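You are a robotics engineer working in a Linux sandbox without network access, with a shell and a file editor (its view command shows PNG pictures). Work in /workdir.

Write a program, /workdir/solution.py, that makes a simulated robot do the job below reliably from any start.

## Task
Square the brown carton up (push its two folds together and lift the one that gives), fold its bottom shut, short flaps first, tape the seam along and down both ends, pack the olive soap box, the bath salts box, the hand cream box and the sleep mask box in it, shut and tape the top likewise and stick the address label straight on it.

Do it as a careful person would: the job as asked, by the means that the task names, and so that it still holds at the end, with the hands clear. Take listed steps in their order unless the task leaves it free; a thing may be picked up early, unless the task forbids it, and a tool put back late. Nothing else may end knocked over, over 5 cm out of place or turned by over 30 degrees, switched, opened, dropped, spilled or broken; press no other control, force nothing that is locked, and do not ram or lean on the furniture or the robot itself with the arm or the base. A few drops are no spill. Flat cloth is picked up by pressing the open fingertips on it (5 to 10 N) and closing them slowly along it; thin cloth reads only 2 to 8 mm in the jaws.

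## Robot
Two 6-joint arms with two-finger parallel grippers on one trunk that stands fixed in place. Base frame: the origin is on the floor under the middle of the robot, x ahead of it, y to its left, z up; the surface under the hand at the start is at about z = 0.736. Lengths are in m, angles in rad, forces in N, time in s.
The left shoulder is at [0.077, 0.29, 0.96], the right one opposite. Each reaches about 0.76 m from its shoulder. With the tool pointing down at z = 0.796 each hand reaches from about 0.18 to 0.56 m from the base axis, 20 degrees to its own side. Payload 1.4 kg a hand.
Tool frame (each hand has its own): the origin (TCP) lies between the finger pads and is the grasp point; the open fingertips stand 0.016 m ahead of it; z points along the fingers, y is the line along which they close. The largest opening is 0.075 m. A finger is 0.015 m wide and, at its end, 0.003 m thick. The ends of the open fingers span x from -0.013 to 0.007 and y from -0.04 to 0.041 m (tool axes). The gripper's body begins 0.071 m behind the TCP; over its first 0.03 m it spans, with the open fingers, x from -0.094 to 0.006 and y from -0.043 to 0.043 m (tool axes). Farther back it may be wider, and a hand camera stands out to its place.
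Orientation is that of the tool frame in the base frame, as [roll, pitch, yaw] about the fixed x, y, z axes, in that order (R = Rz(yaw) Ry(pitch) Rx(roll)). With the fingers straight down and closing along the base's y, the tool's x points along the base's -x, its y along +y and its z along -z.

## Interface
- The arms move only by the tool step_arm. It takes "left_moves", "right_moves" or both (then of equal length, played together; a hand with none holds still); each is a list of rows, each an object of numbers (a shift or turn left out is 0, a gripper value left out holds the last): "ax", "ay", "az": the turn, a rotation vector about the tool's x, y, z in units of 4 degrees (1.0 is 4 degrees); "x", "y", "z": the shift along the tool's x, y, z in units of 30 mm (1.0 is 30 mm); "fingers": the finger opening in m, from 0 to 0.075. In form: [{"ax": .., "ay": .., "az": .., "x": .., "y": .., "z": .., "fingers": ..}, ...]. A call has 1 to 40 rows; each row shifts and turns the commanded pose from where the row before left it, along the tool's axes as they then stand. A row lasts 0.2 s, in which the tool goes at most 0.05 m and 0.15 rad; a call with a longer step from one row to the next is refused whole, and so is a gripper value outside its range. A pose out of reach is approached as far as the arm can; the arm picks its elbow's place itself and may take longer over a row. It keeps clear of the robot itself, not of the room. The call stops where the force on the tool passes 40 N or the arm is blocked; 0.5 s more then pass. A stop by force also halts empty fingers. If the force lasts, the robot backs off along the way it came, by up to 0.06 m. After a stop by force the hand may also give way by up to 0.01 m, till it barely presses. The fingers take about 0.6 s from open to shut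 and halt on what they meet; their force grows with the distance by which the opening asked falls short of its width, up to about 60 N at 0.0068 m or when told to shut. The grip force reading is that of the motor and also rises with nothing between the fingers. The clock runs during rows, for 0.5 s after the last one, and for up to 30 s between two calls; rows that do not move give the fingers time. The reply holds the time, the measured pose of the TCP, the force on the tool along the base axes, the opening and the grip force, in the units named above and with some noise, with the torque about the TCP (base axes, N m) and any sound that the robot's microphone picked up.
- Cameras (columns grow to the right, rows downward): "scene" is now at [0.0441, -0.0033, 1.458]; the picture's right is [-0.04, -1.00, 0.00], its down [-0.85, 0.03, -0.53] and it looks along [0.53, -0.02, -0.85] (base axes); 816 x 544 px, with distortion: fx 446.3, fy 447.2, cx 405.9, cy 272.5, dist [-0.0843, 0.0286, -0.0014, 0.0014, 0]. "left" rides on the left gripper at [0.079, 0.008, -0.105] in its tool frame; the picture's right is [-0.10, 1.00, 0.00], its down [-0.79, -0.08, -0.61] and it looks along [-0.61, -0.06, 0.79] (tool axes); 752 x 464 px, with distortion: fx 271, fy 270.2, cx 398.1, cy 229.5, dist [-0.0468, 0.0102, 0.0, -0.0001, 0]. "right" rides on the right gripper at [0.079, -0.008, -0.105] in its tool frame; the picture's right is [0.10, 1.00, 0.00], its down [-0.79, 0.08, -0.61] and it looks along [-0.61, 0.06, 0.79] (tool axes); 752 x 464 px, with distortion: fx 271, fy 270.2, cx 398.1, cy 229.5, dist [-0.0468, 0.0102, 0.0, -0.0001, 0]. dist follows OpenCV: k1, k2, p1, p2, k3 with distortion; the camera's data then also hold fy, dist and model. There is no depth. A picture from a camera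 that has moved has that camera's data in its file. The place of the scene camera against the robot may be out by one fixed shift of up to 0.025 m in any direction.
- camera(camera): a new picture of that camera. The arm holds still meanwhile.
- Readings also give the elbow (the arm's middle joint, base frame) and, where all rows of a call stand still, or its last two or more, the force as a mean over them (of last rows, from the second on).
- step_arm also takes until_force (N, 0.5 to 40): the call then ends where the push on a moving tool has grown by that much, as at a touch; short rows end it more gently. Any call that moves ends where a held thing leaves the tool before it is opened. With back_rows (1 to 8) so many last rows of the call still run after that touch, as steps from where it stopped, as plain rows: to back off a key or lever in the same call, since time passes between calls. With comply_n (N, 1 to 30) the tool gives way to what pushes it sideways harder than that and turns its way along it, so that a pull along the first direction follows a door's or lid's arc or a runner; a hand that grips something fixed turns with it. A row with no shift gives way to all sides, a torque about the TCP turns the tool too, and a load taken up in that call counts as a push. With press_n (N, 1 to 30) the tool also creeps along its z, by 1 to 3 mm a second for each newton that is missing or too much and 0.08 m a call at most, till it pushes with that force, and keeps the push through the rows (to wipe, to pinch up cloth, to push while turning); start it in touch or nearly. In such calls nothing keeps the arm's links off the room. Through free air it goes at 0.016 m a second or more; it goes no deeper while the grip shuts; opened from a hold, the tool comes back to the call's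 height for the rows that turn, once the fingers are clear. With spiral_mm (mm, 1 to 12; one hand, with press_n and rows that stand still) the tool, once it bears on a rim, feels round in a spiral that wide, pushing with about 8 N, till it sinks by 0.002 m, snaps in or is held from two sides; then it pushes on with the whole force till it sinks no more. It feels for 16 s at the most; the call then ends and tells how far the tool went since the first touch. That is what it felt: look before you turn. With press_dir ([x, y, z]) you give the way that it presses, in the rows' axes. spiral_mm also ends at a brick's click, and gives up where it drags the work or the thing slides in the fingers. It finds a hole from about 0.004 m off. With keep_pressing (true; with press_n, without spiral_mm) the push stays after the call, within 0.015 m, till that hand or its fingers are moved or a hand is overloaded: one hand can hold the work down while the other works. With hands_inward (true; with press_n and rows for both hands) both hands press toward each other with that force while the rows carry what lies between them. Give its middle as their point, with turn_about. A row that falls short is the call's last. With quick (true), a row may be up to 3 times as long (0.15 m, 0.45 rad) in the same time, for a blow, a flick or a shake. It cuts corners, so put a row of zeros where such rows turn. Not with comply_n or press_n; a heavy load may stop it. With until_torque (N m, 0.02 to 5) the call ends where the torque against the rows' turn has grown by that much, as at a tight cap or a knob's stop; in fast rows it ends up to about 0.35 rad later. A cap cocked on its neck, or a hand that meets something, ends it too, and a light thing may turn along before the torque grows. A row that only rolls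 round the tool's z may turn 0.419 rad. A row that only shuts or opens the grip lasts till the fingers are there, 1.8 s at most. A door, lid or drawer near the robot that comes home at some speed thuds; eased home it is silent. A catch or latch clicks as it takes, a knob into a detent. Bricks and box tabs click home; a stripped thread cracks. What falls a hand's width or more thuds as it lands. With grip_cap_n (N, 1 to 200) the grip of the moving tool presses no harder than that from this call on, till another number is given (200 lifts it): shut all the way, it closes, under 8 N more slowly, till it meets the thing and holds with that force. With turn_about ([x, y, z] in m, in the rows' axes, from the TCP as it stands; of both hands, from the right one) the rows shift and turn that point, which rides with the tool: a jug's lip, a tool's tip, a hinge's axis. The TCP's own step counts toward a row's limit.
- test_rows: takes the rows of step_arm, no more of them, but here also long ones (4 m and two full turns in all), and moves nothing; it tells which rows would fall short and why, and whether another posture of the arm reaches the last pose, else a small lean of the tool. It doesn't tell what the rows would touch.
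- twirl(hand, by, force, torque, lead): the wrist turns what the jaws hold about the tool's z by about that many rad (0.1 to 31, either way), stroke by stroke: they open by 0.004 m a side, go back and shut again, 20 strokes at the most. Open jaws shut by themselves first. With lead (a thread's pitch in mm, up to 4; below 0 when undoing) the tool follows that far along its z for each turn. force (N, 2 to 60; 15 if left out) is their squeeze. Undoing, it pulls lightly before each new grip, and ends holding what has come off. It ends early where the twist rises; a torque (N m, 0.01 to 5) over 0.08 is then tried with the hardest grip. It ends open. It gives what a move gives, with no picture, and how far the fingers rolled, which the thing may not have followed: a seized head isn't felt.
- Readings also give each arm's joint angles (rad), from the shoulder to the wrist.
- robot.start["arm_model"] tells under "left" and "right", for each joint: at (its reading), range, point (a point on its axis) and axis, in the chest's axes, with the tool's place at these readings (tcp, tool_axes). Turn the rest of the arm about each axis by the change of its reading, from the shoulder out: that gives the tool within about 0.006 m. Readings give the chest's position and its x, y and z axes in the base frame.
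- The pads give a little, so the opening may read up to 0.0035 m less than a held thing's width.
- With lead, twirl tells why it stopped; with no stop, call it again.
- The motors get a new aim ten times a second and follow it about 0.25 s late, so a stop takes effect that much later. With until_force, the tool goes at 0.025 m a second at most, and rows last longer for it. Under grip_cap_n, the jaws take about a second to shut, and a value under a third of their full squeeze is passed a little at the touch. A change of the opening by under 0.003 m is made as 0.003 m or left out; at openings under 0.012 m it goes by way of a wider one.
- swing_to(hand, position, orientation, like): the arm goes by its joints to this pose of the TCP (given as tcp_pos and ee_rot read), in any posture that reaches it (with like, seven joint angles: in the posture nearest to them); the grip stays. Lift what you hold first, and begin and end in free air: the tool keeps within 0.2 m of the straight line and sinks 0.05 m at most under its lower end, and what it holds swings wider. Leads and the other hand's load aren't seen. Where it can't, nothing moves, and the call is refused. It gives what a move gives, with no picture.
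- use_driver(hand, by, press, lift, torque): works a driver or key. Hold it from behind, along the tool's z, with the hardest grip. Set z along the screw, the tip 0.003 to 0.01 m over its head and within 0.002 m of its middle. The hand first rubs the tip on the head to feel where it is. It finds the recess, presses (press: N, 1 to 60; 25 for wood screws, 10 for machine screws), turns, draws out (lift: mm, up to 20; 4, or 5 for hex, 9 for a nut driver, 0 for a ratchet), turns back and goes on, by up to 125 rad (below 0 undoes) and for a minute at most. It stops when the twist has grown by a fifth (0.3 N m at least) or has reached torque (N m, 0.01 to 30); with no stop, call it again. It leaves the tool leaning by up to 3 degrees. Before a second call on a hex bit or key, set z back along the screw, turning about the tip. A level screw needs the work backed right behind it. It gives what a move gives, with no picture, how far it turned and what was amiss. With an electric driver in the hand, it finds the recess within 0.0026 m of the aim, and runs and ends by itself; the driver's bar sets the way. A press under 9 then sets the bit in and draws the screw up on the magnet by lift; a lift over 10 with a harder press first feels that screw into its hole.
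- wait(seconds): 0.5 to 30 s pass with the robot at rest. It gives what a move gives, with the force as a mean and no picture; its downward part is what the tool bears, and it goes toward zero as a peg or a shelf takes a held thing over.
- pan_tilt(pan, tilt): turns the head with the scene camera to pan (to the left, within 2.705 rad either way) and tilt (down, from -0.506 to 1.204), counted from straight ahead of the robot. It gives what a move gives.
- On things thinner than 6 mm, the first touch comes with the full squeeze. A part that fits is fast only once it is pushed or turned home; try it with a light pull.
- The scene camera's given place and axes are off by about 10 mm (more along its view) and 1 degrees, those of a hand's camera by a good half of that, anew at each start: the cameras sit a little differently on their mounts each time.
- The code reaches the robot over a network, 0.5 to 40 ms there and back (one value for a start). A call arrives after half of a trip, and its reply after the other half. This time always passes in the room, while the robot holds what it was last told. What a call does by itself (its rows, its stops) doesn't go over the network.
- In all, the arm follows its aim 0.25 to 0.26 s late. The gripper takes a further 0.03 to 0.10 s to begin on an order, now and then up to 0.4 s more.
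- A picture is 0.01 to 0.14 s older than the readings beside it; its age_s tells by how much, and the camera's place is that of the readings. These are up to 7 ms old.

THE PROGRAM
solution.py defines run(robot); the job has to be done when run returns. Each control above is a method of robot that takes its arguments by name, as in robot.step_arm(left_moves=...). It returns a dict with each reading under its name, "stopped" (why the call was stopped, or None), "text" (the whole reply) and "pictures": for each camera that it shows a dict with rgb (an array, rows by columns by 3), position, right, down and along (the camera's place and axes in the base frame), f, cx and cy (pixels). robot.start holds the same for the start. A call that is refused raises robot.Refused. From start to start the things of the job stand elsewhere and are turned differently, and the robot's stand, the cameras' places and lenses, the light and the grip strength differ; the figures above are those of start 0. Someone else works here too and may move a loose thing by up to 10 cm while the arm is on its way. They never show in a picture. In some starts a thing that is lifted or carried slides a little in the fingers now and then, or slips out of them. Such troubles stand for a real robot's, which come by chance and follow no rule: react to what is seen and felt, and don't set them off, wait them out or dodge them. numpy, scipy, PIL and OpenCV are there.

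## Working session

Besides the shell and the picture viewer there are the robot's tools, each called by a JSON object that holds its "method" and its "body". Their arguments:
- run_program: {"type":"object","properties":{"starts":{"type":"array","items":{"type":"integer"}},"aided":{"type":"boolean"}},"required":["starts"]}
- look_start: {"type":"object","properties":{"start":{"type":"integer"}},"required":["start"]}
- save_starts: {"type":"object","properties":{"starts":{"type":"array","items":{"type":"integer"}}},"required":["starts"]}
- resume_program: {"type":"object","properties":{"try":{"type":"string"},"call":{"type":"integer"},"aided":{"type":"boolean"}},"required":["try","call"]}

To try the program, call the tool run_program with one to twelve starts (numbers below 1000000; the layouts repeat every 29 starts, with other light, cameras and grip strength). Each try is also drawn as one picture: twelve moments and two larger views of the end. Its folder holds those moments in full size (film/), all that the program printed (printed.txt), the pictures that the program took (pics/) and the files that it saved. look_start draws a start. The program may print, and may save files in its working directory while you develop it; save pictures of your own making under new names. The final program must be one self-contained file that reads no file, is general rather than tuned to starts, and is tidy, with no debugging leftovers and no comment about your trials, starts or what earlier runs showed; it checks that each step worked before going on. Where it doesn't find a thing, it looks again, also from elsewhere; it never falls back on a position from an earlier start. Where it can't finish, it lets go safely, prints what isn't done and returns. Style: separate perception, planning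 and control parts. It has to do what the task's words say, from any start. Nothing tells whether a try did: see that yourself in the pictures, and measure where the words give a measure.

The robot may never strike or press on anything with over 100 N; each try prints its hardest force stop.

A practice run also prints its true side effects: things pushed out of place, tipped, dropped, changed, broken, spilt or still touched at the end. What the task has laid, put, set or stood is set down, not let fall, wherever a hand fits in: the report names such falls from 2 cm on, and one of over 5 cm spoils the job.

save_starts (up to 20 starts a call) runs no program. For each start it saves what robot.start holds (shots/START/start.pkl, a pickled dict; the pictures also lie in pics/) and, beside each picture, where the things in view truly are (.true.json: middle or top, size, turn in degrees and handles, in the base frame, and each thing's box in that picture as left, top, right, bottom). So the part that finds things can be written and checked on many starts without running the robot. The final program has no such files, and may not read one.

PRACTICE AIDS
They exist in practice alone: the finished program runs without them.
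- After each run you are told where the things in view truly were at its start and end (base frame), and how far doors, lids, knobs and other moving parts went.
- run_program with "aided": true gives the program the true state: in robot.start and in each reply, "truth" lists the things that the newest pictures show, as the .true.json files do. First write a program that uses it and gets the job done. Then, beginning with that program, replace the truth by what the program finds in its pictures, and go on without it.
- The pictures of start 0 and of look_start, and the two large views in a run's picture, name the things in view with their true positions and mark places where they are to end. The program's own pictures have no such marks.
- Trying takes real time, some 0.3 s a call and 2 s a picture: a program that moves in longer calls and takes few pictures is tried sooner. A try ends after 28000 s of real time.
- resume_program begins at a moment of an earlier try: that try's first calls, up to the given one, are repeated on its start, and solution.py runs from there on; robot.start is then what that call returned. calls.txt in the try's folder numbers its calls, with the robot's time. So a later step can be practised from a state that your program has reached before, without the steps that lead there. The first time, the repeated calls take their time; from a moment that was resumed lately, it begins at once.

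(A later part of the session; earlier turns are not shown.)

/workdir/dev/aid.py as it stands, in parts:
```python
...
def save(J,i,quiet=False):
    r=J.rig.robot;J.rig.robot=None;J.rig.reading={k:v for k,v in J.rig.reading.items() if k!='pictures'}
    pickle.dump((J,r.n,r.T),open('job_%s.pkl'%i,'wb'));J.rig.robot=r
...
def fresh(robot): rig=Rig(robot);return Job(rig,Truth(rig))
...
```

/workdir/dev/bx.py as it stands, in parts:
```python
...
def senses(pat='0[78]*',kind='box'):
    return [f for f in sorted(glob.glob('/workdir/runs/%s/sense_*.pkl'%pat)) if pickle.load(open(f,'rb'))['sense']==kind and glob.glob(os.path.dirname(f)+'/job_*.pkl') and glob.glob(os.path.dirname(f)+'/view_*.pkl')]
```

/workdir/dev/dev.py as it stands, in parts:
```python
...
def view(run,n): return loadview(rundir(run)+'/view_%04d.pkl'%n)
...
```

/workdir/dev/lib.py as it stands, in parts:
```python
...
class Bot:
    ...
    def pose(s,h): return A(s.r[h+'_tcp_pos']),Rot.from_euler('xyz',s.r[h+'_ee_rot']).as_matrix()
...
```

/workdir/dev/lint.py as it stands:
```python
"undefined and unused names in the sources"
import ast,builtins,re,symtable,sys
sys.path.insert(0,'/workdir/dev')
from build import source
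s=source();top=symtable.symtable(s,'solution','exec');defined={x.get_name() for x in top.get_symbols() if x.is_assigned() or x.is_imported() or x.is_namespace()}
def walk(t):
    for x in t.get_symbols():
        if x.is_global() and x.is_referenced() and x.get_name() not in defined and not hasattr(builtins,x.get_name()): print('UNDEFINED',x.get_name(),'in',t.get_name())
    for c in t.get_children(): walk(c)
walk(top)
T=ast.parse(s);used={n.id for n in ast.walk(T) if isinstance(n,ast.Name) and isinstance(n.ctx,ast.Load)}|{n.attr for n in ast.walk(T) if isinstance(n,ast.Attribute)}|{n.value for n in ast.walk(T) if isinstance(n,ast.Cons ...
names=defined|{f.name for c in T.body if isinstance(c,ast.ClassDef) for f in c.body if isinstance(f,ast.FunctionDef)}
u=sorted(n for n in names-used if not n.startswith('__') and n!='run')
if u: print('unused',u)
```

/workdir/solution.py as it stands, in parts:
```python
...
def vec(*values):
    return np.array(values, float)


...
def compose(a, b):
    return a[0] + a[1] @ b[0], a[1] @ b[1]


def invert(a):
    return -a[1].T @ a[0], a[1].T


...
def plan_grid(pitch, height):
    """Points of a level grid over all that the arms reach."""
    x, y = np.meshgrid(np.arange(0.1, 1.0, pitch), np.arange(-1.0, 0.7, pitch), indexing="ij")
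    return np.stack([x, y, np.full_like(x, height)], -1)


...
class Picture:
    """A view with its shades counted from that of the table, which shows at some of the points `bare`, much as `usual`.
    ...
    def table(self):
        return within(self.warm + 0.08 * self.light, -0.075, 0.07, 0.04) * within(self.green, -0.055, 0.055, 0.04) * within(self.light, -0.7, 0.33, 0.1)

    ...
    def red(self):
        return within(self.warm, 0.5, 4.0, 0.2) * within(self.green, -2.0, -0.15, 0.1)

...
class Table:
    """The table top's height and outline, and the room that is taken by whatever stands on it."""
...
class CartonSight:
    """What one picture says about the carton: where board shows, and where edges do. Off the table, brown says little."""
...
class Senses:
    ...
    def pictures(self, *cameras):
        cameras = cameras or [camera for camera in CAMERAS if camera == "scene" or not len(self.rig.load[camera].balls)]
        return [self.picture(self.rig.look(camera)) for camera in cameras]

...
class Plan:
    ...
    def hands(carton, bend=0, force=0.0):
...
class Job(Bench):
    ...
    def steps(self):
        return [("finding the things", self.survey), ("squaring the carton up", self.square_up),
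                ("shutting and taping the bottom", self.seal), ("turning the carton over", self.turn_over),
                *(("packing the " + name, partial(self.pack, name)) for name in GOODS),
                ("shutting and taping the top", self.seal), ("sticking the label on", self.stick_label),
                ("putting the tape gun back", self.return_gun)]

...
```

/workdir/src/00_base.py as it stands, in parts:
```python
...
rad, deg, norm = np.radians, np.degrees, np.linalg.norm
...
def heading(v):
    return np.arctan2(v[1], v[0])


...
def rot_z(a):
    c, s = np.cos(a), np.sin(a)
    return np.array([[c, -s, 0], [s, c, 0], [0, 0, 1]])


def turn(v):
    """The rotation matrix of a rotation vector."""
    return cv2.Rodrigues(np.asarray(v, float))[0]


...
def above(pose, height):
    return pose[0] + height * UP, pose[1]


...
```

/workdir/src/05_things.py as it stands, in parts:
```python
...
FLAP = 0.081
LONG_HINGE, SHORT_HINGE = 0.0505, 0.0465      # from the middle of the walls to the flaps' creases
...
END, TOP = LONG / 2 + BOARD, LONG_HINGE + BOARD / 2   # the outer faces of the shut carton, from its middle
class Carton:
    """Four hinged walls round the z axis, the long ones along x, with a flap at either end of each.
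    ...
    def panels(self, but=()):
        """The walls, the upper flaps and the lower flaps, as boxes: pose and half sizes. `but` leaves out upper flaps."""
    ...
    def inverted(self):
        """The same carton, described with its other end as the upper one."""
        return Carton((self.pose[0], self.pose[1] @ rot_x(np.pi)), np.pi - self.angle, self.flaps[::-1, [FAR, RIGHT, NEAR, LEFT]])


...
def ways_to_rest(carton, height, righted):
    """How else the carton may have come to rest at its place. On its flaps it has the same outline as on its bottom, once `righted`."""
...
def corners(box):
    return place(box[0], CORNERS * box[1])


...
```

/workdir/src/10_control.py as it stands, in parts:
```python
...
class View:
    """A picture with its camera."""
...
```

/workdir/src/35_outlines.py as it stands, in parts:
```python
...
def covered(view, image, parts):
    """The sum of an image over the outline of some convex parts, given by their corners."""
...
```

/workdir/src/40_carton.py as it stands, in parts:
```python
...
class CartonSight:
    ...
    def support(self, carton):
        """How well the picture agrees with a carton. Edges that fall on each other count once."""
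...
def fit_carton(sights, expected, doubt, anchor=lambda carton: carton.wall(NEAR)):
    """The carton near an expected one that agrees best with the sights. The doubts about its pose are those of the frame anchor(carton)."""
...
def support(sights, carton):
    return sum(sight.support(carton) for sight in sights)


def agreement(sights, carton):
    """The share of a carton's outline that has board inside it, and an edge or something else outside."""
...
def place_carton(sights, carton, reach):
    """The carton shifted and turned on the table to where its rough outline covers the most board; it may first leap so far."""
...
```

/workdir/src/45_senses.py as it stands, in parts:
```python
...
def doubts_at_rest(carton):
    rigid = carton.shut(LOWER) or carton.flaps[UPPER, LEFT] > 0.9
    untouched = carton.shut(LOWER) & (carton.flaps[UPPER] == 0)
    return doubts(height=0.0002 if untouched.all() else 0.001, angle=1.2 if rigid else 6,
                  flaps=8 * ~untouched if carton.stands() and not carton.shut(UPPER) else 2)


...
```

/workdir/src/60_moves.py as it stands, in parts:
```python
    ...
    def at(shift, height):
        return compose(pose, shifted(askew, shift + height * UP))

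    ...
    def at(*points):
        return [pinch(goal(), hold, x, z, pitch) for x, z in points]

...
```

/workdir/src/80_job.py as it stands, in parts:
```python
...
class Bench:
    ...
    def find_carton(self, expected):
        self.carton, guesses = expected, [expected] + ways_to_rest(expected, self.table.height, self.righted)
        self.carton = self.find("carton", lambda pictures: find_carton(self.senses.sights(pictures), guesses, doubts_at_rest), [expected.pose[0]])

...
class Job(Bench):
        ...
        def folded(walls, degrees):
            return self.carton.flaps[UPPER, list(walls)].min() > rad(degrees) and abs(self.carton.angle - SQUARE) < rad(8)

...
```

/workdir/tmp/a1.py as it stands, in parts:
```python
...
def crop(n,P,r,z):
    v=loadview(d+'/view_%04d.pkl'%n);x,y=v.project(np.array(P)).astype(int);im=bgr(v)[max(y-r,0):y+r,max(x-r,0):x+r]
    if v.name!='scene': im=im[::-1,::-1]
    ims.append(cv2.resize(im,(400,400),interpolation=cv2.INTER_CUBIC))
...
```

```bash
cd /workdir; cat > tmp/x1.py <<'E'
import sys,json,glob,os;sys.path.insert(0,'/workdir')
import solution as sol
from solution import *
from PIL import Image
def load(run,k):
    f=glob.glob('/workdir/runs/%s/pics/%03d_*.png'%(run,k))[0];name=os.path.basename(f)[4:-4]
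    p=json.load(open(f[:-3]+'json'));p['rgb']=np.array(Image.open(f).convert('RGB'))
    v=View(name,p,None,None,dict(left=0.,right=0.));v.n=k
    if name!='scene':
        s=1 if name=='left' else -1
        R=Rotation.from_matrix(np.column_stack([(-.10*s,1,0),(-.79,-.08*s,-.61),(-.61,-.06*s,.79)])).as_matrix()
        v.hands[name]=compose(v.pose,invert((vec(.079,.008*s,-.105),R)))
    return v
if __name__=='__main__':
    run='134_start336';v0=load(run,64)
    p0=Picture(v0,plan_grid(0.01,.738)[25:55,50:130].reshape(-1,3));T=Table(p0,.738)
    ims=[]
    for k in (410,411,412):
        v=load(run,k);P=Picture(v,T.bare);S=CartonSight(P,T);print(k,np.round(P.base,2))
        c={410:(330,190,580,370),411:(130,70,380,260),412:(130,90,400,300)}[k]
        row=[v.rgb,np.uint8(127+127*S.board),np.uint8(255*P.red()),np.uint8(np.clip(P.warm*200,0,255))]
        ims.append(np.hstack([np.array(Image.fromarray(a).convert('RGB').crop(c).resize((400,300))) for a in row]))
    Image.fromarray(np.vstack(ims)).save('tmp/m1.png')
E
time python3 tmp/x1.py; sed -n 40,101p src/10_control.py; cat dev/mk.sh; cat dev/aid.py | head -120
```

```text
410 [ 4.81 -0.11  0.03]
411 [ 4.89 -0.29 -0.04]
412 [ 4.74 -0.23 -0.07]
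class Rig:
    """The robot, moved in true poses: makes up for the readings' errors, friction, loads and pushes."""

    ROW_SHIFT, ROW_TURN = 0.044, 0.135

    def __init__(self, robot):
        self.robot, self.reading = robot, robot.start
        self.arm = {hand: TrueArm(hand) for hand in HANDS}
        self.mount = {name: np.zeros(6) for name in HANDS + ("scene",)}
        self.home = {hand: self.read_joints(hand) for hand in HANDS}
        self.sent = {hand: self.read_pose(hand) for hand in HANDS}
        self.aim = {hand: self.pose(hand) for hand in HANDS}
        self.lead = {hand: np.zeros(6) for hand in HANDS}
        self.trim = {hand: np.zeros(6) for hand in HANDS}
        self.load = {hand: Load() for hand in HANDS}

    def call(self, name, **arguments):
        try:
            reply = getattr(self.robot, name)(**arguments)
        except self.robot.Refused as refusal:
            raise Unfinished("the robot refused: %s" % refusal) from None
        if "left_tcp_pos" in reply:
            self.reading = reply
        return reply

    def read_pose(self, hand):
        return (np.array(self.reading[hand + "_tcp_pos"]),
                Rotation.from_euler("xyz", self.reading[hand + "_ee_rot"]).as_matrix())

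    def read_joints(self, hand):
        coarse = np.array(self.reading[hand + "_joint angles"])[[0, 1, 3, 4, 5, 6]]
        fine = NOMINAL[hand].joints(self.read_pose(hand))
        return fine if np.abs(fine - coarse).max() < 0.02 else coarse

    def torques(self, hand):
        """What loads the motors, from how far they are off their commands."""
        return STIFFNESS * np.clip(self.read_joints(hand) - NOMINAL[hand].joints(self.sent[hand]), -0.4, 0.4)

    def joints(self, hand):
        return self.arm[hand].from_reading(self.read_joints(hand)) + GIVE * self.torques(hand)

    def pose(self, hand):
        return self.arm[hand].forward(self.joints(hand))

    def width(self, hand):
        return self.reading[hand + "_grip_width"]

    def where(self, hand):
        """The place of the hand's working point."""
        return place(self.pose(hand), self.load[hand].point)

    def lag(self, hand):
        """Where the working point is, less where it was aimed."""
        return self.where(hand) - place(self.aim[hand], self.load[hand].point)

    def push(self, hand):
        """The force that the working point exerts, from the motors' loads."""
        arm, q, load = self.arm[hand], self.joints(hand), self.load[hand]
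        torques = -self.torques(hand) - STIFFNESS * self.lead[hand] - load.weight * arm.jacobian(q, load.centre)[2]
        trust = 1 / vec(0.4, 0.6, 0.5, 0.07, 0.07, 0.07)
        return np.linalg.lstsq(arm.jacobian(q, load.point).T * trust[:, None], torques * trust, rcond=None)[0]

#!/bin/bash
{ echo "import sys; sys.path.insert(0,'/workdir/dev')"; echo "from aid import *"; cat; cat <<'X'
def run(robot):
    try: exp(Spy(robot))
    except Unfinished as e: print("UNFINISHED",e)
    finally: robot.pan_tilt(pan=2.6,tilt=-0.5)
X
} > /workdir/solution.py
python3 /workdir/dev/lint.py
"runs Job steps with logging; truth senses where asked"
import warnings;warnings.simplefilter("ignore")
from feas import *
class Truth(Senses):
    "logs the senses against the truth; saves the pictures for offline work"
    USE=set();G=None
    def true_carton(s,e):
        for g in (e,e.inverted()):
            c=true_carton(s.now,g);c=c.at(compose(s.G,c.pose));c=c if g is e else c.inverted()
            if c.pose[1][:,2]@e.pose[1][:,2]>-.3: break
        return c
    def true(s,n,e,*a):
        if n in('carton','hanging'): return s.true_carton(e)
        if n=='gun': p=compose(s.G,tpose(s.now['red tape gun']));return vec(*p[0][:2],e[0][2]),p[1]
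        if n=='label': p=compose(s.G,tpose(s.now['address label']));y0=heading(e[1][:,0]);return p[0],rot_z(y0+wrap(heading(p[1][:,1])-y0,np.pi))
        if n=='box':
            t=s.now[a[0]];p=compose(s.G,tpose(t));y=heading(p[1][:,int(t['size'][1]>t['size'][0])]);y0=heading(e[1][:,0]);return p[0],rot_z(y0+wrap(y-y0,np.pi))
        if n=='gun_grip':
            g=s.now['red tape gun'];P=compose(s.rig.pose('right'),invert(e));c=local(P,place(s.G,g['centre']));d=c-local(P,place(s.G,g['handles'][0]))
            return compose(invert((c,rot_y(-np.arctan2(d[2],d[0])))),e)
def diff(a,e):
    if isinstance(a,Carton): return '%s th%.0f up%s lo%s'%(diff(a.pose,e.pose),deg(a.angle),*np.round(deg(a.flaps)).astype(int))
    return 'd%s r%s'%(np.round(local(e,a[0])*1000).astype(int),np.round(deg(turn_of(e[1].T@a[1]))).astype(int))
def sq(t): return ' '.join(t.split()).replace('[ ','[')
def logged(s,n,e,a,real,tag=''):
    r=s.rig.robot;n0=r.n;s.now={};got=full=None;look=Rig.look;AG.clear()
    def lk(rig,name='scene'): v=look(rig,name);s.now.update(v.truth);return v
    Rig.look=lk
    try: full=real();got=full[0] if tag and n=='box' else full
    except Unfinished as x:
        if n not in s.USE or tag: raise
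        print('   sense',n,'failed:',x)
    finally:
        Rig.look=look
        try: t=s.true(n,got or e,*a) if s.now and s.G else None
        except (KeyError,AttributeError) as x: t=None
        pickle.dump(dict(sense=n,find=bool(tag),expected=e,details=a,true=t,got=got,views=(n0+1,r.n),usual=s.usual),open('sense_%04d.pkl'%r.n,'wb'))
        big=got is None or (t is not None and worst_err(got,t)>.008)
        line=sq('#%d %s%s %s'%(r.n,tag,n,diff(got or t or e,e))+(' FAILED' if got is None else ' ERR '+err(got,t) if t is not None else '')+(' ag%.2f'%AG[-1] if AG else ''))
        with open('trace.txt','a') as f: print(line,file=f)
        if big or LOUD: print(line)
    return t if n in s.USE and t is not None and not tag else full
LOUD=[];AG=[]
_ag=sol.agreement
def ag(*a): AG.append(_ag(*a));return AG[-1]
sol.agreement=ag
_ts=sol.tape_shares
def ts(*a): r=_ts(*a);print('tape shares',[None if x is None else round(float(x),2) for x in r]);return r
sol.tape_shares=ts
def worst_err(g,t): return .6*norm(rim_points(stacked(g.panels()))-rim_points(stacked(t.panels())),axis=1)[:160].max() if isinstance(g,Carton) else np.dot(apart(g,t),(1,.05))
def wrapsense(n): setattr(Truth,n,lambda s,e,*a:logged(s,n,e,a,lambda:getattr(Senses,n)(s,e,*a)))
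def err(g,t): return diff(Carton(g.pose,g.angle-t.angle,g.flaps-t.flaps),t) if isinstance(g,Carton) else diff(g,t)
for n in('carton','hanging','gun','gun_grip','box','label','held_label'): wrapsense(n)
_find=Bench.find
def find(J,name,finder,*places):
    J.rest();n,e={'carton':('carton',J.carton),'tape gun':('gun',J.gun),'label':('label',J.label)}.get(name) or (('box',J.goods[name][0]) if name in GOODS else ('label',finder.keywords['guess']))
    return logged(J.senses,n,e,(name,),lambda:_find(J,name,finder,*places),'find ')
Bench.find=find
_perf=Job.perform
def perform(s,p):
    if not s.rig.load['left'].source or 1: save(s,'c%d'%s.rig.robot.n,True)
    print('> #%d'%s.rig.robot.n,p.manoeuvre.func.__name__,brief(result(p)),worst(p) if p.ease()<.001 else '');return _perf(s,p)
Job.perform=perform
_call=Rig.call
def call(s,name,**kw):
    "trace of each move to trace.txt"
    r=_call(s,name,**kw)
    if name=='step_arm':
        import traceback
        w=next(('%s:%d'%(fr.name,fr.lineno) for fr in traceback.extract_stack()[::-1] if ('60_moves' in fr.filename or '80_job' in fr.filename) and fr.name!='roll'),'')
        T=s.robot.now;t=''
        try: c=true_carton(T);t='C%s y%.0f z%s th%.0f %s'%(np.round(c.pose[0]*1000).astype(int),deg(heading(c.pose[1][:,0])),np.round(c.pose[1][:,2],2),deg(c.angle),np.round(deg(c.flaps)).astype(int).ravel())
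        except Exception: c=None
        with open('trace.txt','a') as f: print(sq('#%d %s %s %s'%(s.robot.n,w,' '.join('%s lag%s P%s w%.1f'%(h[0],np.round(s.lag(h)*1000).astype(int),np.round(s.push(h)).astype(int),s.width(h)*1000) for h in HANDS if h+'_moves' in kw),t)),file=f)
        with open('trace.pkl','ab') as f: pickle.dump(dict(n=s.robot.n,where=w,T=T,aim=dict(s.aim),pose={h:s.pose(h) for h in HANDS},w={h:s.width(h) for h in HANDS},load=dict(s.load),text=r['text'],t=r.get('t')),f)
    return r
Rig.call=call
def save(J,i,quiet=False):
    r=J.rig.robot;J.rig.robot=None;J.rig.reading={k:v for k,v in J.rig.reading.items() if k!='pictures'}
    pickle.dump((J,r.n,r.T),open('job_%s.pkl'%i,'wb'));J.rig.robot=r
def load(robot,run,i):
    J,robot.n,T=pickle.load(open(rundir(run)+'/job_%s.pkl'%i,'rb'));J.rig.robot=robot;robot.T={**T,**robot.T};J.senses.__dict__.setdefault('gun_home',J.__dict__.get('gun_home'));return J
def quiet():
    "everything goes to log.txt; only troubles are printed"
    import builtins;P=builtins.print
    def pr(*a,**k):
        if 'file' in k: return P(*a,**k)
        t=' '.join(map(str,a))
        with open('log.txt','a') as f: P(t,file=f)
        if t.startswith(('Trouble','UNFIN','The label')): P(t[:130])
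    builtins.print=pr
def steps(J,first=0,last=99,attempts=2):
    sol.ATTEMPTS=attempts
    for i,(n,f) in list(enumerate(J.steps()))[first:last+1]:
        if not J.carry_out(n,f):
            for c in CAMERAS: J.rig.look(c)
            save(J,'end');break
        if i==0 and J.rig.robot.T:
            from data import gauge
            J.senses.G=gauge(flat_of(J.carton),J.rig.robot.T)
        save(J,i+1)
    return J
def fresh(robot): rig=Rig(robot);return Job(rig,Truth(rig))
def quick(robot):
    "a Job as after the survey, from the stored world of this start (0..28)"
    from data import gauge,raw
    s=int(os.getcwd().split('start')[-1]);r0,f,B,g,l,tb,bases=world(s);rig=Rig(robot);rig.arm,rig.mount=r0.arm,r0.mount
    for h in HANDS: rig.anchor(h)
    rig.turn_head(-0.2,1.0)
    J=Job(rig,Truth(rig));J.table,J.carton,J.goods,J.gun,J.label=tb,lying(f,rad(2)),B,g,l;J.senses.table=tb;J.senses.G=gauge(f,raw(s)[3]);J.senses.usual=bases if isinstance(bases,dict) else {}
    J.rest();return J
real	0m0.909s
user	0m0.922s
sys	0m0.115s
```

View /workdir/tmp/m1.png

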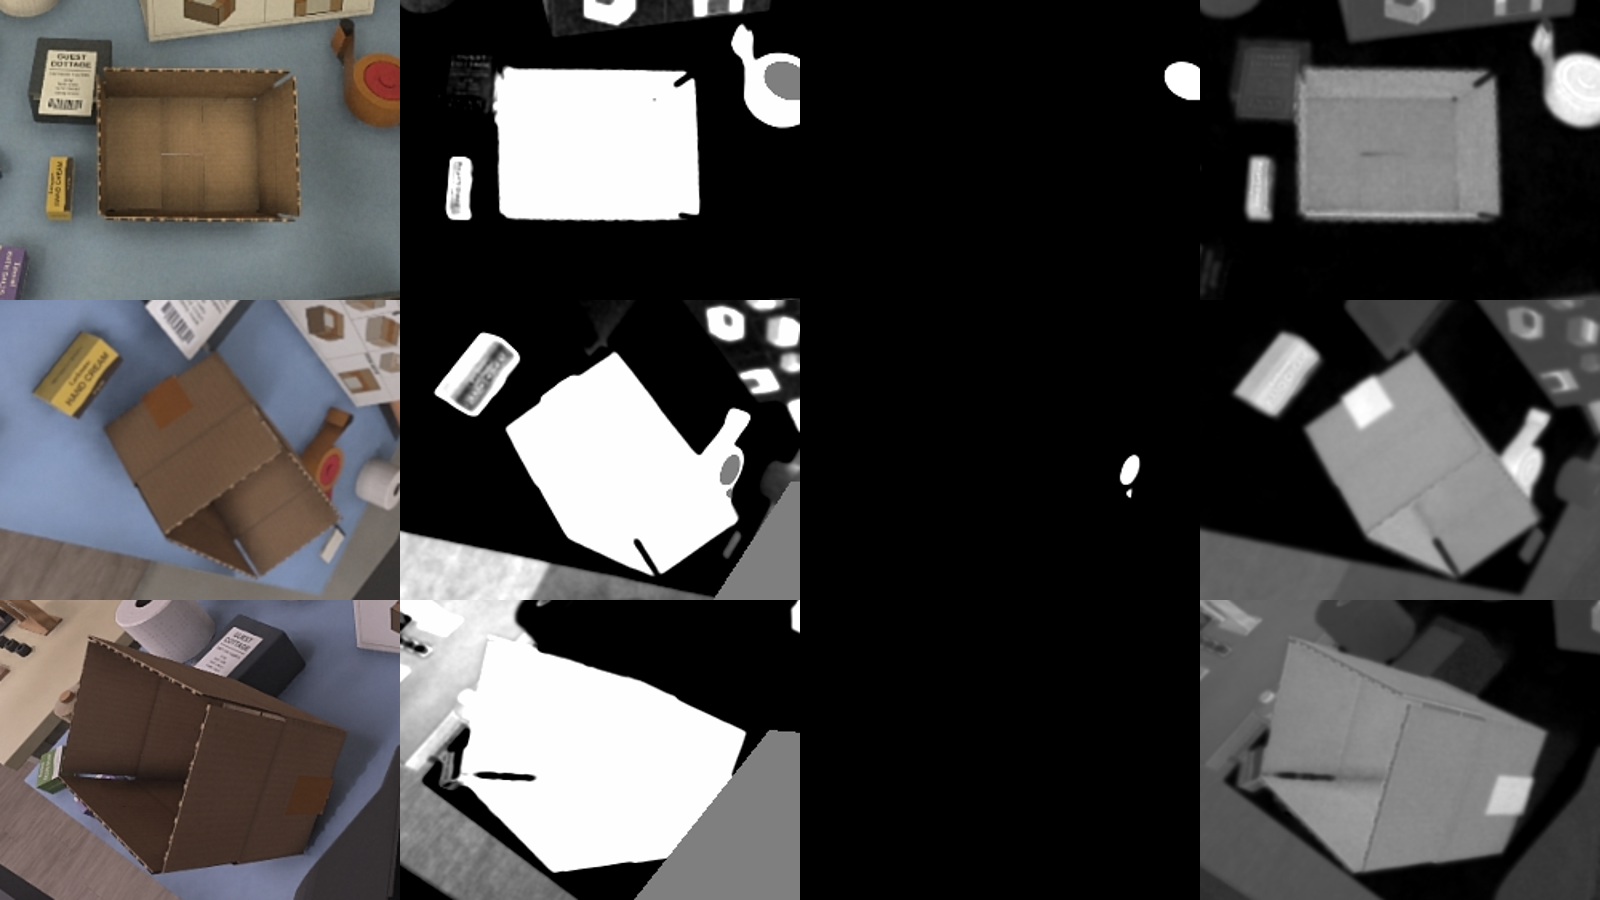

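```bash
cd /workdir; cat > tmp/x2.py <<'E'
import sys;sys.path.insert(0,'/workdir/tmp')
from x1 import *
from scipy.optimize import minimize
run='134_start336';H=.738
T=Table(Picture(load(run,64),plan_grid(0.01,H)[25:55,50:130].reshape(-1,3)),H)
def sights(ks,corr=None):
    V=[load(run,k) for k in ks]
    for v in V:
        if corr and v.name in corr: x=corr[v.name];v.pose=compose(v.pose,(x[:3],turn(x[3:])))
    return [CartonSight(Picture(v,T.bare),T) for v in V]
def show(c): return '%s yaw %.0f z%s th%.0f %s'%(np.round(c.pose[0],3),deg(heading(c.pose[1][:,0])),np.round(c.pose[1][:,2],2),deg(c.angle),np.round(deg(c.flaps)).astype(int).ravel())
spot=(vec(.42,-.2,H),rot_z(rad(-100)))
up=Carton(above(spot,LONG_HINGE+FLAP)).folded(range(4),90).inverted().at(above(spot,TOP))
S=sights([410]);c=place_carton(S,up,.1);c=fit_carton(S,c,doubts_at_rest(c));print('scene only',show(c),agreement(S,c))
corr={}
for k in (411,412):
    s,=sights([k]);p0=s.view.pose;pts=[np.vstack([corners(p) for p in c.panels()])]
    def f(x):
        s.view.pose=compose(p0,(x[:3],turn(x[3:])));return -covered(s.view,s.evidence,pts)+np.sum((x[:3]/.003)**2)
    r=min((minimize(f,np.r_[0,0,0,a,b,0],method='Nelder-Mead',options=dict(initial_simplex=np.r_[0,0,0,a,b,0]+np.vstack([np.zeros(6),np.diag([.01]*3+[.04]*3)]),maxfev=600)) for a in (-.05,.05) for b in (-.05,.05)),key=lambda r:r.fun)
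    corr[s.view.name]=r.x;print(k,np.round(r.x[:3]*1000),np.round(deg(r.x[3:]),1))
import pickle;pickle.dump((corr,c),open('tmp/x2.pkl','wb'))
for ks in ((410,411,412),(427,428,429),(533,534,535)):
    S=sights(ks,corr);print(ks,[s.view.name for s in S],[np.round(s.view.told[0],3).tolist() for s in S[1:]],'true agreement',round(agreement(S,c),2),[round(agreement([s],c),2) for s in S],'support',round(support(S,c)))
    r=find_carton(S,[up]+ways_to_rest(up,H,True),doubts_at_rest);print('   found',r and show(r),r and round(agreement(S,r),2))
for k in (64,70,91,99,346,349,371,390,410,427,444,461,478,495,533):
    try: print(k,[(v.name,np.round(v.told[0],3).tolist(),np.round(v.told[1][:,2],3).tolist()) for v in (load(run,k+1),load(run,k+2))])
    except Exception as e: print(k,'-')
E
time OMP_NUM_THREADS=1 python3 tmp/x2.py
```

```text
scene only [ 0.402 -0.186  0.791] yaw -88 z[-0.01  0.01  1.  ] th90 [ 0  0  0  0 90 90 90 90] 0.19880083901183832
411 [17. -3. 18.] [ 14.1  -0.2 -26.1]
412 [ 26. -47.  17.] [-5.7 -1.1 -0.6]
(410, 411, 412) ['scene', 'left', 'right'] [[0.416, 0.336, 1.253], [0.316, -0.563, 1.159]] true agreement 0.39 [np.float64(0.2), np.float64(0.61), np.float64(0.23)] support 3196
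   found None None
(427, 428, 429) ['scene', 'left', 'right'] [[0.417, 0.337, 1.256], [0.316, -0.564, 1.157]] true agreement 0.33 [np.float64(0.19), np.float64(0.48), np.float64(0.21)] support 3122
   found None None
(533, 534, 535) ['scene', 'left', 'right'] [[0.415, 0.336, 1.251], [0.314, -0.563, 1.157]] true agreement 0.34 [np.float64(0.2), np.float64(0.51), np.float64(0.21)] support 3153
   found None None
64 -
70 -
91 [('left', [0.413, 0.339, 1.256], [0.007, -0.986, -0.169]), ('right', [0.314, -0.562, 1.155], [0.261, 0.452, -0.853])]
99 [('left', [0.399, -0.111, 0.866], [-0.084, -0.868, -0.489]), ('right', [0.423, -0.451, 0.892], [0.67, -0.043, -0.741])]
346 [('left', [0.415, 0.337, 1.257], [-0.001, -0.985, -0.17]), ('right', [0.316, -0.566, 1.158], [0.271, 0.43, -0.861])]
349 [('left', [0.415, 0.337, 1.257], [-0.001, -0.985, -0.17]), ('right', [0.315, -0.566, 1.158], [0.268, 0.44, -0.857])]
371 [('left', [0.416, 0.338, 1.258], [0.004, -0.985, -0.172]), ('right', [0.315, -0.56, 1.163], [0.266, 0.43, -0.863])]
390 [('left', [0.415, 0.338, 1.258], [-0.002, -0.987, -0.164]), ('right', [0.316, -0.565, 1.159], [0.271, 0.431, -0.861])]
410 [('left', [0.416, 0.336, 1.253], [-0.007, -0.985, -0.17]), ('right', [0.316, -0.563, 1.159], [0.273, 0.431, -0.86])]
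427 [('left', [0.417, 0.337, 1.256], [-0.002, -0.986, -0.169]), ('right', [0.316, -0.564, 1.157], [0.268, 0.434, -0.86])]
444 [('left', [0.417, 0.337, 1.253], [0.005, -0.986, -0.166]), ('right', [0.316, -0.564, 1.159], [0.27, 0.428, -0.863])]
461 [('left', [0.416, 0.339, 1.256], [0.005, -0.986, -0.169]), ('right', [0.317, -0.564, 1.156], [0.263, 0.439, -0.859])]
478 [('left', [0.417, 0.336, 1.255], [0.001, -0.985, -0.173]), ('right', [0.316, -0.565, 1.155], [0.266, 0.438, -0.858])]
495 [('left', [0.416, 0.335, 1.252], [0.005, -0.986, -0.169]), ('right', [0.314, -0.563, 1.157], [0.27, 0.431, -0.861])]
533 [('left', [0.415, 0.336, 1.251], [0.006, -0.986, -0.168]), ('right', [0.314, -0.563, 1.157], [0.27, 0.431, -0.861])]
real	0m13.494s
user	0m13.381s
sys	0m0.100s
```

```bash
cd /workdir; bash dev/mk.sh <<'E'
def exp(robot):
    J=steps(fresh(robot),0,0);J.senses.pictures();save(J,'w')
    print({k:np.round(v*1000) for k,v in J.rig.mount.items()},J.table.height,J.senses.G[0])
E
cat solution.py
```

```text
import sys; sys.path.insert(0,'/workdir/dev')
from aid import *
def exp(robot):
    J=steps(fresh(robot),0,0);J.senses.pictures();save(J,'w')
    print({k:np.round(v*1000) for k,v in J.rig.mount.items()},J.table.height,J.senses.G[0])
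def run(robot):
    try: exp(Spy(robot))
    except Unfinished as e: print("UNFINISHED",e)
    finally: robot.pan_tilt(pan=2.6,tilt=-0.5)
```

{"method": "run_program", "body": {"starts": [336], "aided": true}}

```text
start 336: the program ran to its end; ended at 110 s after 58 calls; force stops 0; side effects: none; picture: runs/135_start336/film.png
truly, at the start (base frame, m): brown carton middle [0.454, -0.267, 0.741], turned -73.0 degrees; olive soap box middle [0.283, -0.107, 0.754], turned -57.0 degrees; brown carton inside top [0.411, -0.28, 0.822], turned -73.0 degrees; bath salts box middle [0.316, 0.075, 0.759], turned 162.0 degrees; hand cream box middle [0.431, -0.017, 0.754], turned -13.0 degrees; sleep mask box middle [0.479, 0.111, 0.752], turned -64.0 degrees; address label middle [0.566, -0.054, 0.814], turned -105.0 degrees; brown carton left bottom flap middle [0.361, -0.263, 0.747], turned to 0.0 degrees (shut 90.0, open 0.0); brown carton front bottom flap middle [0.366, -0.293, 0.741], turned to 0.0 degrees (shut 90.0, open 0.0); twine spool middle [0.44, 0.216, 0.784], turned -97.0 degrees; brown carton left wall middle [0.445, -0.238, 0.747], turned to 2.0 degrees (shut 90.0, open 0.0); brown carton back bottom flap middle [0.412, -0.446, 0.75], turned to 0.0 degrees (shut 90.0, open 0.0); brown carton left top flap middle [0.529, -0.213, 0.747], turned to 0.0 degrees (shut 90.0, open 0.0); brown carton front top flap middle [0.541, -0.241, 0.741], turned to 0.0 degrees (shut 90.0, open 0.0); brown carton back wall middle [0.5, -0.42, 0.75], turned to 178.0 degrees (shut 90.0, open 0.0); brown carton back top flap middle [0.587, -0.394, 0.75], turned to 0.0 degrees (shut 90.0, open 0.0)
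truly, at the end (base frame, m): brown carton middle [0.454, -0.267, 0.741], turned -73.0 degrees; olive soap box middle [0.283, -0.107, 0.754], turned -57.0 degrees; brown carton inside top [0.411, -0.28, 0.822], turned -73.0 degrees; bath salts box middle [0.316, 0.075, 0.759], turned 162.0 degrees; hand cream box middle [0.431, -0.017, 0.754], turned -13.0 degrees; sleep mask box middle [0.479, 0.111, 0.752], turned -64.0 degrees; address label middle [0.566, -0.054, 0.814], turned -105.0 degrees; brown carton back bottom flap middle [0.412, -0.446, 0.75], turned to 0.0 degrees (shut 90.0, open 0.0); red tape gun middle [0.443, -0.616, 0.768], turned 3.0 degrees; brown carton back wall middle [0.5, -0.42, 0.75], turned to 178.0 degrees (shut 90.0, open 0.0); brown carton front bottom flap middle [0.366, -0.293, 0.741], turned to 0.0 degrees (shut 90.0, open 0.0); brown carton left bottom flap middle [0.361, -0.263, 0.747], turned to 0.0 degrees (shut 90.0, open 0.0); brown carton back top flap middle [0.587, -0.394, 0.75], turned to 0.0 degrees (shut 90.0, open 0.0); brown carton left wall middle [0.445, -0.238, 0.747], turned to 2.0 degrees (shut 90.0, open 0.0); twine spool middle [0.44, 0.216, 0.784], turned -97.0 degrees; note pad middle [0.306, -0.846, 0.745], turned -105.0 degrees
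truly, parts that move: brown carton left bottom flap turns from 90 (shut) to 0 (open) degrees: 0 at the start, 0 to 0 on the way, 0 at the end; brown carton front bottom flap turns from 90 (shut) to 0 (open) degrees: 0 at the start, 0 to 0 on the way, 0 at the end; brown carton left wall turns from 90 (shut) to 0 (open) degrees: 2 at the start, 2 to 2 on the way, 2 at the end; brown carton back bottom flap turns from 90 (shut) to 0 (open) degrees: 0 at the start, 0 to 0 on the way, 0 at the end; brown carton left top flap turns from 90 (shut) to 0 (open) degrees: 0 at the start, 0 to 0 on the way, 0 at the end; brown carton front top flap turns from 90 (shut) to 0 (open) degrees: 0 at the start, 0 to 0 on the way, 0 at the end; brown carton back wall turns from 90 (shut) to 0 (open) degrees: 178 at the start, 178 to 178 on the way, 178 at the end; brown carton back top flap turns from 90 (shut) to 0 (open) degrees: 0 at the start, 0 to 0 on the way, 0 at the end
== step 1 at call 54 t 106 cpu 22 MB 266 237 176
== step w at call 57 t 106 cpu 22 MB 266 237 176
{'left': array([ 2.,  6., -8., -7.,  4.,  4.]), 'right': array([ -0.,   3.,  -4., -13.,  -3., -12.]), 'scene': array([  8., -12.,   8.,  -9.,   2.,   4.])} 0.7377312461764464 [-0.0007  0.0003 -0.0003]
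```

```bash
cd /workdir; cp keep/solution_134.py solution.py; ls runs | tail -3; ls runs/135_start336 | tail -12; cat tmp/w1.py | head -12; cat src/30_calib.py
```

```text
134_start344
134_start506
135_start336
view_0036.pkl
view_0038.pkl
view_0040.pkl
view_0042.pkl
view_0044.pkl
view_0046.pkl
view_0048.pkl
view_0050.pkl
view_0052.pkl
view_0055.pkl
view_0056.pkl
view_0057.pkl
import sys;sys.path.insert(0,'/workdir/dev')
from feas import *
from dev import loadview,bgr,mont,rundir
def setup(run,jobname='4'):
    d=rundir(run);J,n,T=pickle.load(open(d+'/job_%s.pkl'%jobname,'rb'))
    return d,J,n
def sense(d,J,n):
    S=pickle.load(open(d+'/sense_%04d.pkl'%n,'rb'))
    V=[loadview(d+'/view_%04d.pkl'%k) for k in range(S['views'][0],S['views'][1]+1) if os.path.exists(d+'/view_%04d.pkl'%k)]
    P=[J.senses.picture(v) for v in V];return S,V,P,J.senses.sights(P)
def draw(v,s,c):
    im=bgr(v).copy()


# ======================================================================================
# Perception: the flat carton, and the robot's own errors
# ======================================================================================

def nudged(pose, x):
    """A pose shifted by x[:3] and turned on the spot by x[3:]."""
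    return pose[0] + x[:3], turn(x[3:6]) @ pose[1]


def flat_outline():
    """Points on the outline of the flat carton's upper face and in its slits, their normals, and which are slits."""
    half, slit = (LONG + SHORT) / 2, (SHORT - LONG) / 2
    short, long = SHORT_HINGE + FLAP, LONG_HINGE + FLAP
    lines = [((-half, -0.046), (-half, 0.046), -X, False), ((half, -0.05), (half, 0.05), X, False)]
    for s in (-1, 1):
        lines += [((INSET - half, s * short), (slit - INSET, s * short), s * Y, False),
                  ((slit + INSET, s * long), (half - INSET, s * long), s * Y, False),
                  ((INSET - half, s * 0.05), (INSET - half, s * short), -X, False),
                  ((half - INSET, s * 0.054), (half - INSET, s * long), X, False),
                  ((slit, s * 0.055), (slit, s * 0.122), X, True)]
    points, normals, slits = [], [], []
    for a, b, normal, is_slit in lines:
        count = int(norm(np.subtract(a, b)) / 0.008)
        for x, y in np.linspace(a, b, 2 * count + 1)[1::2]:
            points.append((x, y, np.interp(x, (-half, slit), (0.008, 0.0136))))
            normals.append(normal)
            slits.append(is_slit)
    return np.array(points), np.array(normals), np.array(slits)


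def across(view, points, along, pose=None):
    """Pixels of points on lines, and the unit normals of those lines in the picture."""
    pixels = view.project(points, pose)
    tangent = view.project(points + 0.002 * along, pose) - pixels
    tangent /= np.maximum(norm(tangent, axis=1), 1e-9)[:, None]
    return pixels, np.column_stack([-tangent[:, 1], tangent[:, 0]])


def sight_flat_carton(view, carton, reaches):
    """The camera's pose in the flat carton's frame and its weights, from the carton's outline; None if unclear."""
    points, normals, slits = flat_outline()
    colours, visible = log_colours(view, 0.6), unhidden(view)
    smooth = cv2.GaussianBlur(view.rgb.astype(np.float32), (0, 0), 0.5)
    start = compose(invert(carton), view.pose)
    inside = view.project([(x, y, 0.013) for x in np.arange(-0.14, 0.15, 0.02) for y in np.arange(-0.08, 0.09, 0.02)], start)
    board = sample(colours, inside)[sample(visible, inside) > 0.99]
    if len(board) < 15:
        return None
    warmth = board[:, 0] - board[:, 2]
    alike = likeness(colours, np.median(board[warmth > np.percentile(warmth, 80) - 0.25], 0))
    x = np.zeros(6)
    for reach in reaches:
        pose = nudged(start, x)
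        pixels, n = across(view, points, np.cross(normals, UP), pose)
        n *= np.sign(np.sum(n * (view.project(points + 0.002 * normals, pose) - pixels), 1))[:, None]
        coarse = reach > 5
        pitch, k = (1.0 if coarse else 0.25), 6
        offsets = np.arange(-reach - k * pitch, reach + k * pitch + 0.01, pitch)
        lines = pixels[:, None] + n[:, None] * offsets[:, None]
        shown, profile = sample(visible, lines) > 0.99, sample(smooth, lines)
        inner = sample(alike, lines) if coarse else -norm(profile - profile[:, :4].mean(1, keepdims=True), axis=2) / 40
        sums, j = np.cumsum(np.pad(inner, ((0, 0), (1, 0))), 1), np.arange(k, len(offsets) - k)
        score = (sums[:, j] - sums[:, j - k] - sums[:, j + k + 1] + sums[:, j + 1]) / k
        grey = profile[slits].mean(2)
        score[slits] = 0 if coarse else (grey[:, j - k] + grey[:, j + k] - 2 * grey[:, j]) / 60
        score *= shown[:, j - k] & shown[:, j] & shown[:, j + k]
        best = score.argmax(1)
        good = (score.max(1) > 0.3) & (coarse | ((best > 0) & (best < len(j) - 1)))
        if good.sum() < 30:
            return None
        edges, sigma = (pixels + n * offsets[j[best]][:, None])[good], max(reach / 8, 0.4)

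        def misses(x):
            return np.sum((view.project(points[good], nudged(start, x)) - edges) * n[good], 1)

        fit = least_squares(lambda x: np.r_[misses(x) / sigma, x / np.repeat([0.04, 0.12], 3)], x, loss="cauchy", x_scale=0.01)
        x = fit.x
    close = np.abs(misses(x)) < 1
    if close.sum() < 60:
        return None
    J = fit.jac[:len(close)][close]
    covariance = 4 * np.linalg.inv(J.T @ J + 1e-3 * np.eye(6)) + np.diag(np.repeat([0.0006, 0.002], 3) ** 2)
    return nudged(start, x), np.linalg.inv(np.linalg.cholesky(covariance))


def fingertip_model(width):
    return np.array([(0.004, s * (width / 2 + 0.002), 0.016) for s in (-1, 1)])


def likeness(colours, colour, hue=0.09, light=0.35):
    """1 where log colours are like a colour, falling to 0; differences in brightness count less."""
    difference = colours - np.float32(colour)
    brightness = difference.mean(-1)
    tint = norm(difference - brightness[..., None], axis=-1)
    return np.exp(-0.5 * ((tint / hue) ** 2 + (brightness / light) ** 2)).astype(np.float32)


def find_fingertips(views):
    """Pixels of the two open fingertips, from pictures of one hand camera with changing backgrounds."""
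    view = views[0]
    pose = NOMINAL[view.name].forward(view.q[view.name])
    colours = np.array([log_colours(v, 0.6) for v in views])
    tips = []
    for tip in fingertip_model(view.widths[view.name]):
        root = view.project(place(pose, tip * vec(-2.0, 1.15, -1.25)), view.told).astype(int)
        x0, y0 = view.project(place(pose, tip), view.told).astype(int) - (35, 40)
        own = np.median(colours[:, root[1] - 3:root[1] + 4, root[0] - 3:root[0] + 4], axis=(1, 2))
        finger = np.mean([likeness(c[y0:y0 + 85, x0:x0 + 70], o, 0.1, 0.4) for c, o in zip(colours, own)], 0)
        floor, peak = np.median(finger[:10]), np.percentile(finger[-15:], 90)
        _, labels = cv2.connectedComponents(np.uint8(finger > (floor + peak) / 2))
        label = np.bincount(labels[-1], minlength=2)[1:].argmax() + 1
        rows, columns = np.nonzero(labels == label)
        if not len(rows) or rows.min() < 3 or np.sum(rows == rows.min() + 2) > 12:
            return None
        tips.append((columns[rows <= rows.min() + 2].mean() + x0, rows.min() + y0 - 0.5))
    return np.array(tips)


def calibrate(rig, carton, sightings, tips):
    """Fit the robot's errors and the flat carton's pose to sightings of the carton and of the fingertips."""
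    per_arm = np.r_[rad([0.4, 0.4, 0.4, 2.5, 2.0, 2.5]), 0.003, 0.005, 0.002, 0.005, 0.005, 0.007, rad([0.5] * 3)]
    spread = np.r_[per_arm, per_arm, [0.012] * 3, rad([1.2] * 3), 0.03, 0.03, 0.02, 0.1]

    def adopt(x):
        for hand, errors in zip(HANDS, (x[:15], x[15:30])):
            arm, home = TrueArm(hand, offset=errors[:6]), rig.home[hand]
            at_home = NOMINAL[hand].forward(home)[0] - arm.forward(arm.from_reading(home))[0]
            rig.arm[hand], rig.mount[hand] = TrueArm(hand, at_home + errors[6:9], errors[:6]), errors[9:]
        rig.mount["scene"] = x[30:36]
        return carton[0] + x[36:39], rot_z(x[39]) @ carton[1]

    def misses(z):
        frame = invert(adopt(z * spread))
        parts = [z]
        for view, (seen, weights) in sightings:
            rig.correct(view, [] if view.name == "scene" else [view.name])
            p, R = compose(frame, view.pose)
            parts.append(weights @ np.r_[p - seen[0], turn_of(R @ seen[1].T)])
        for view, pixels in tips:
            rig.correct(view, [] if view.name == "scene" else [view.name])
            parts.append((view.project(place(view.hands[view.name], fingertip_model(view.widths[view.name]))) - pixels).ravel() / 1.2)
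        return np.concatenate(parts)

    fit = least_squares(misses, np.zeros(len(spread)), loss="soft_l1", f_scale=1.5, max_nfev=15)
    return adopt(fit.x * spread), np.sqrt(np.mean(fit.fun[len(spread):] ** 2))
```

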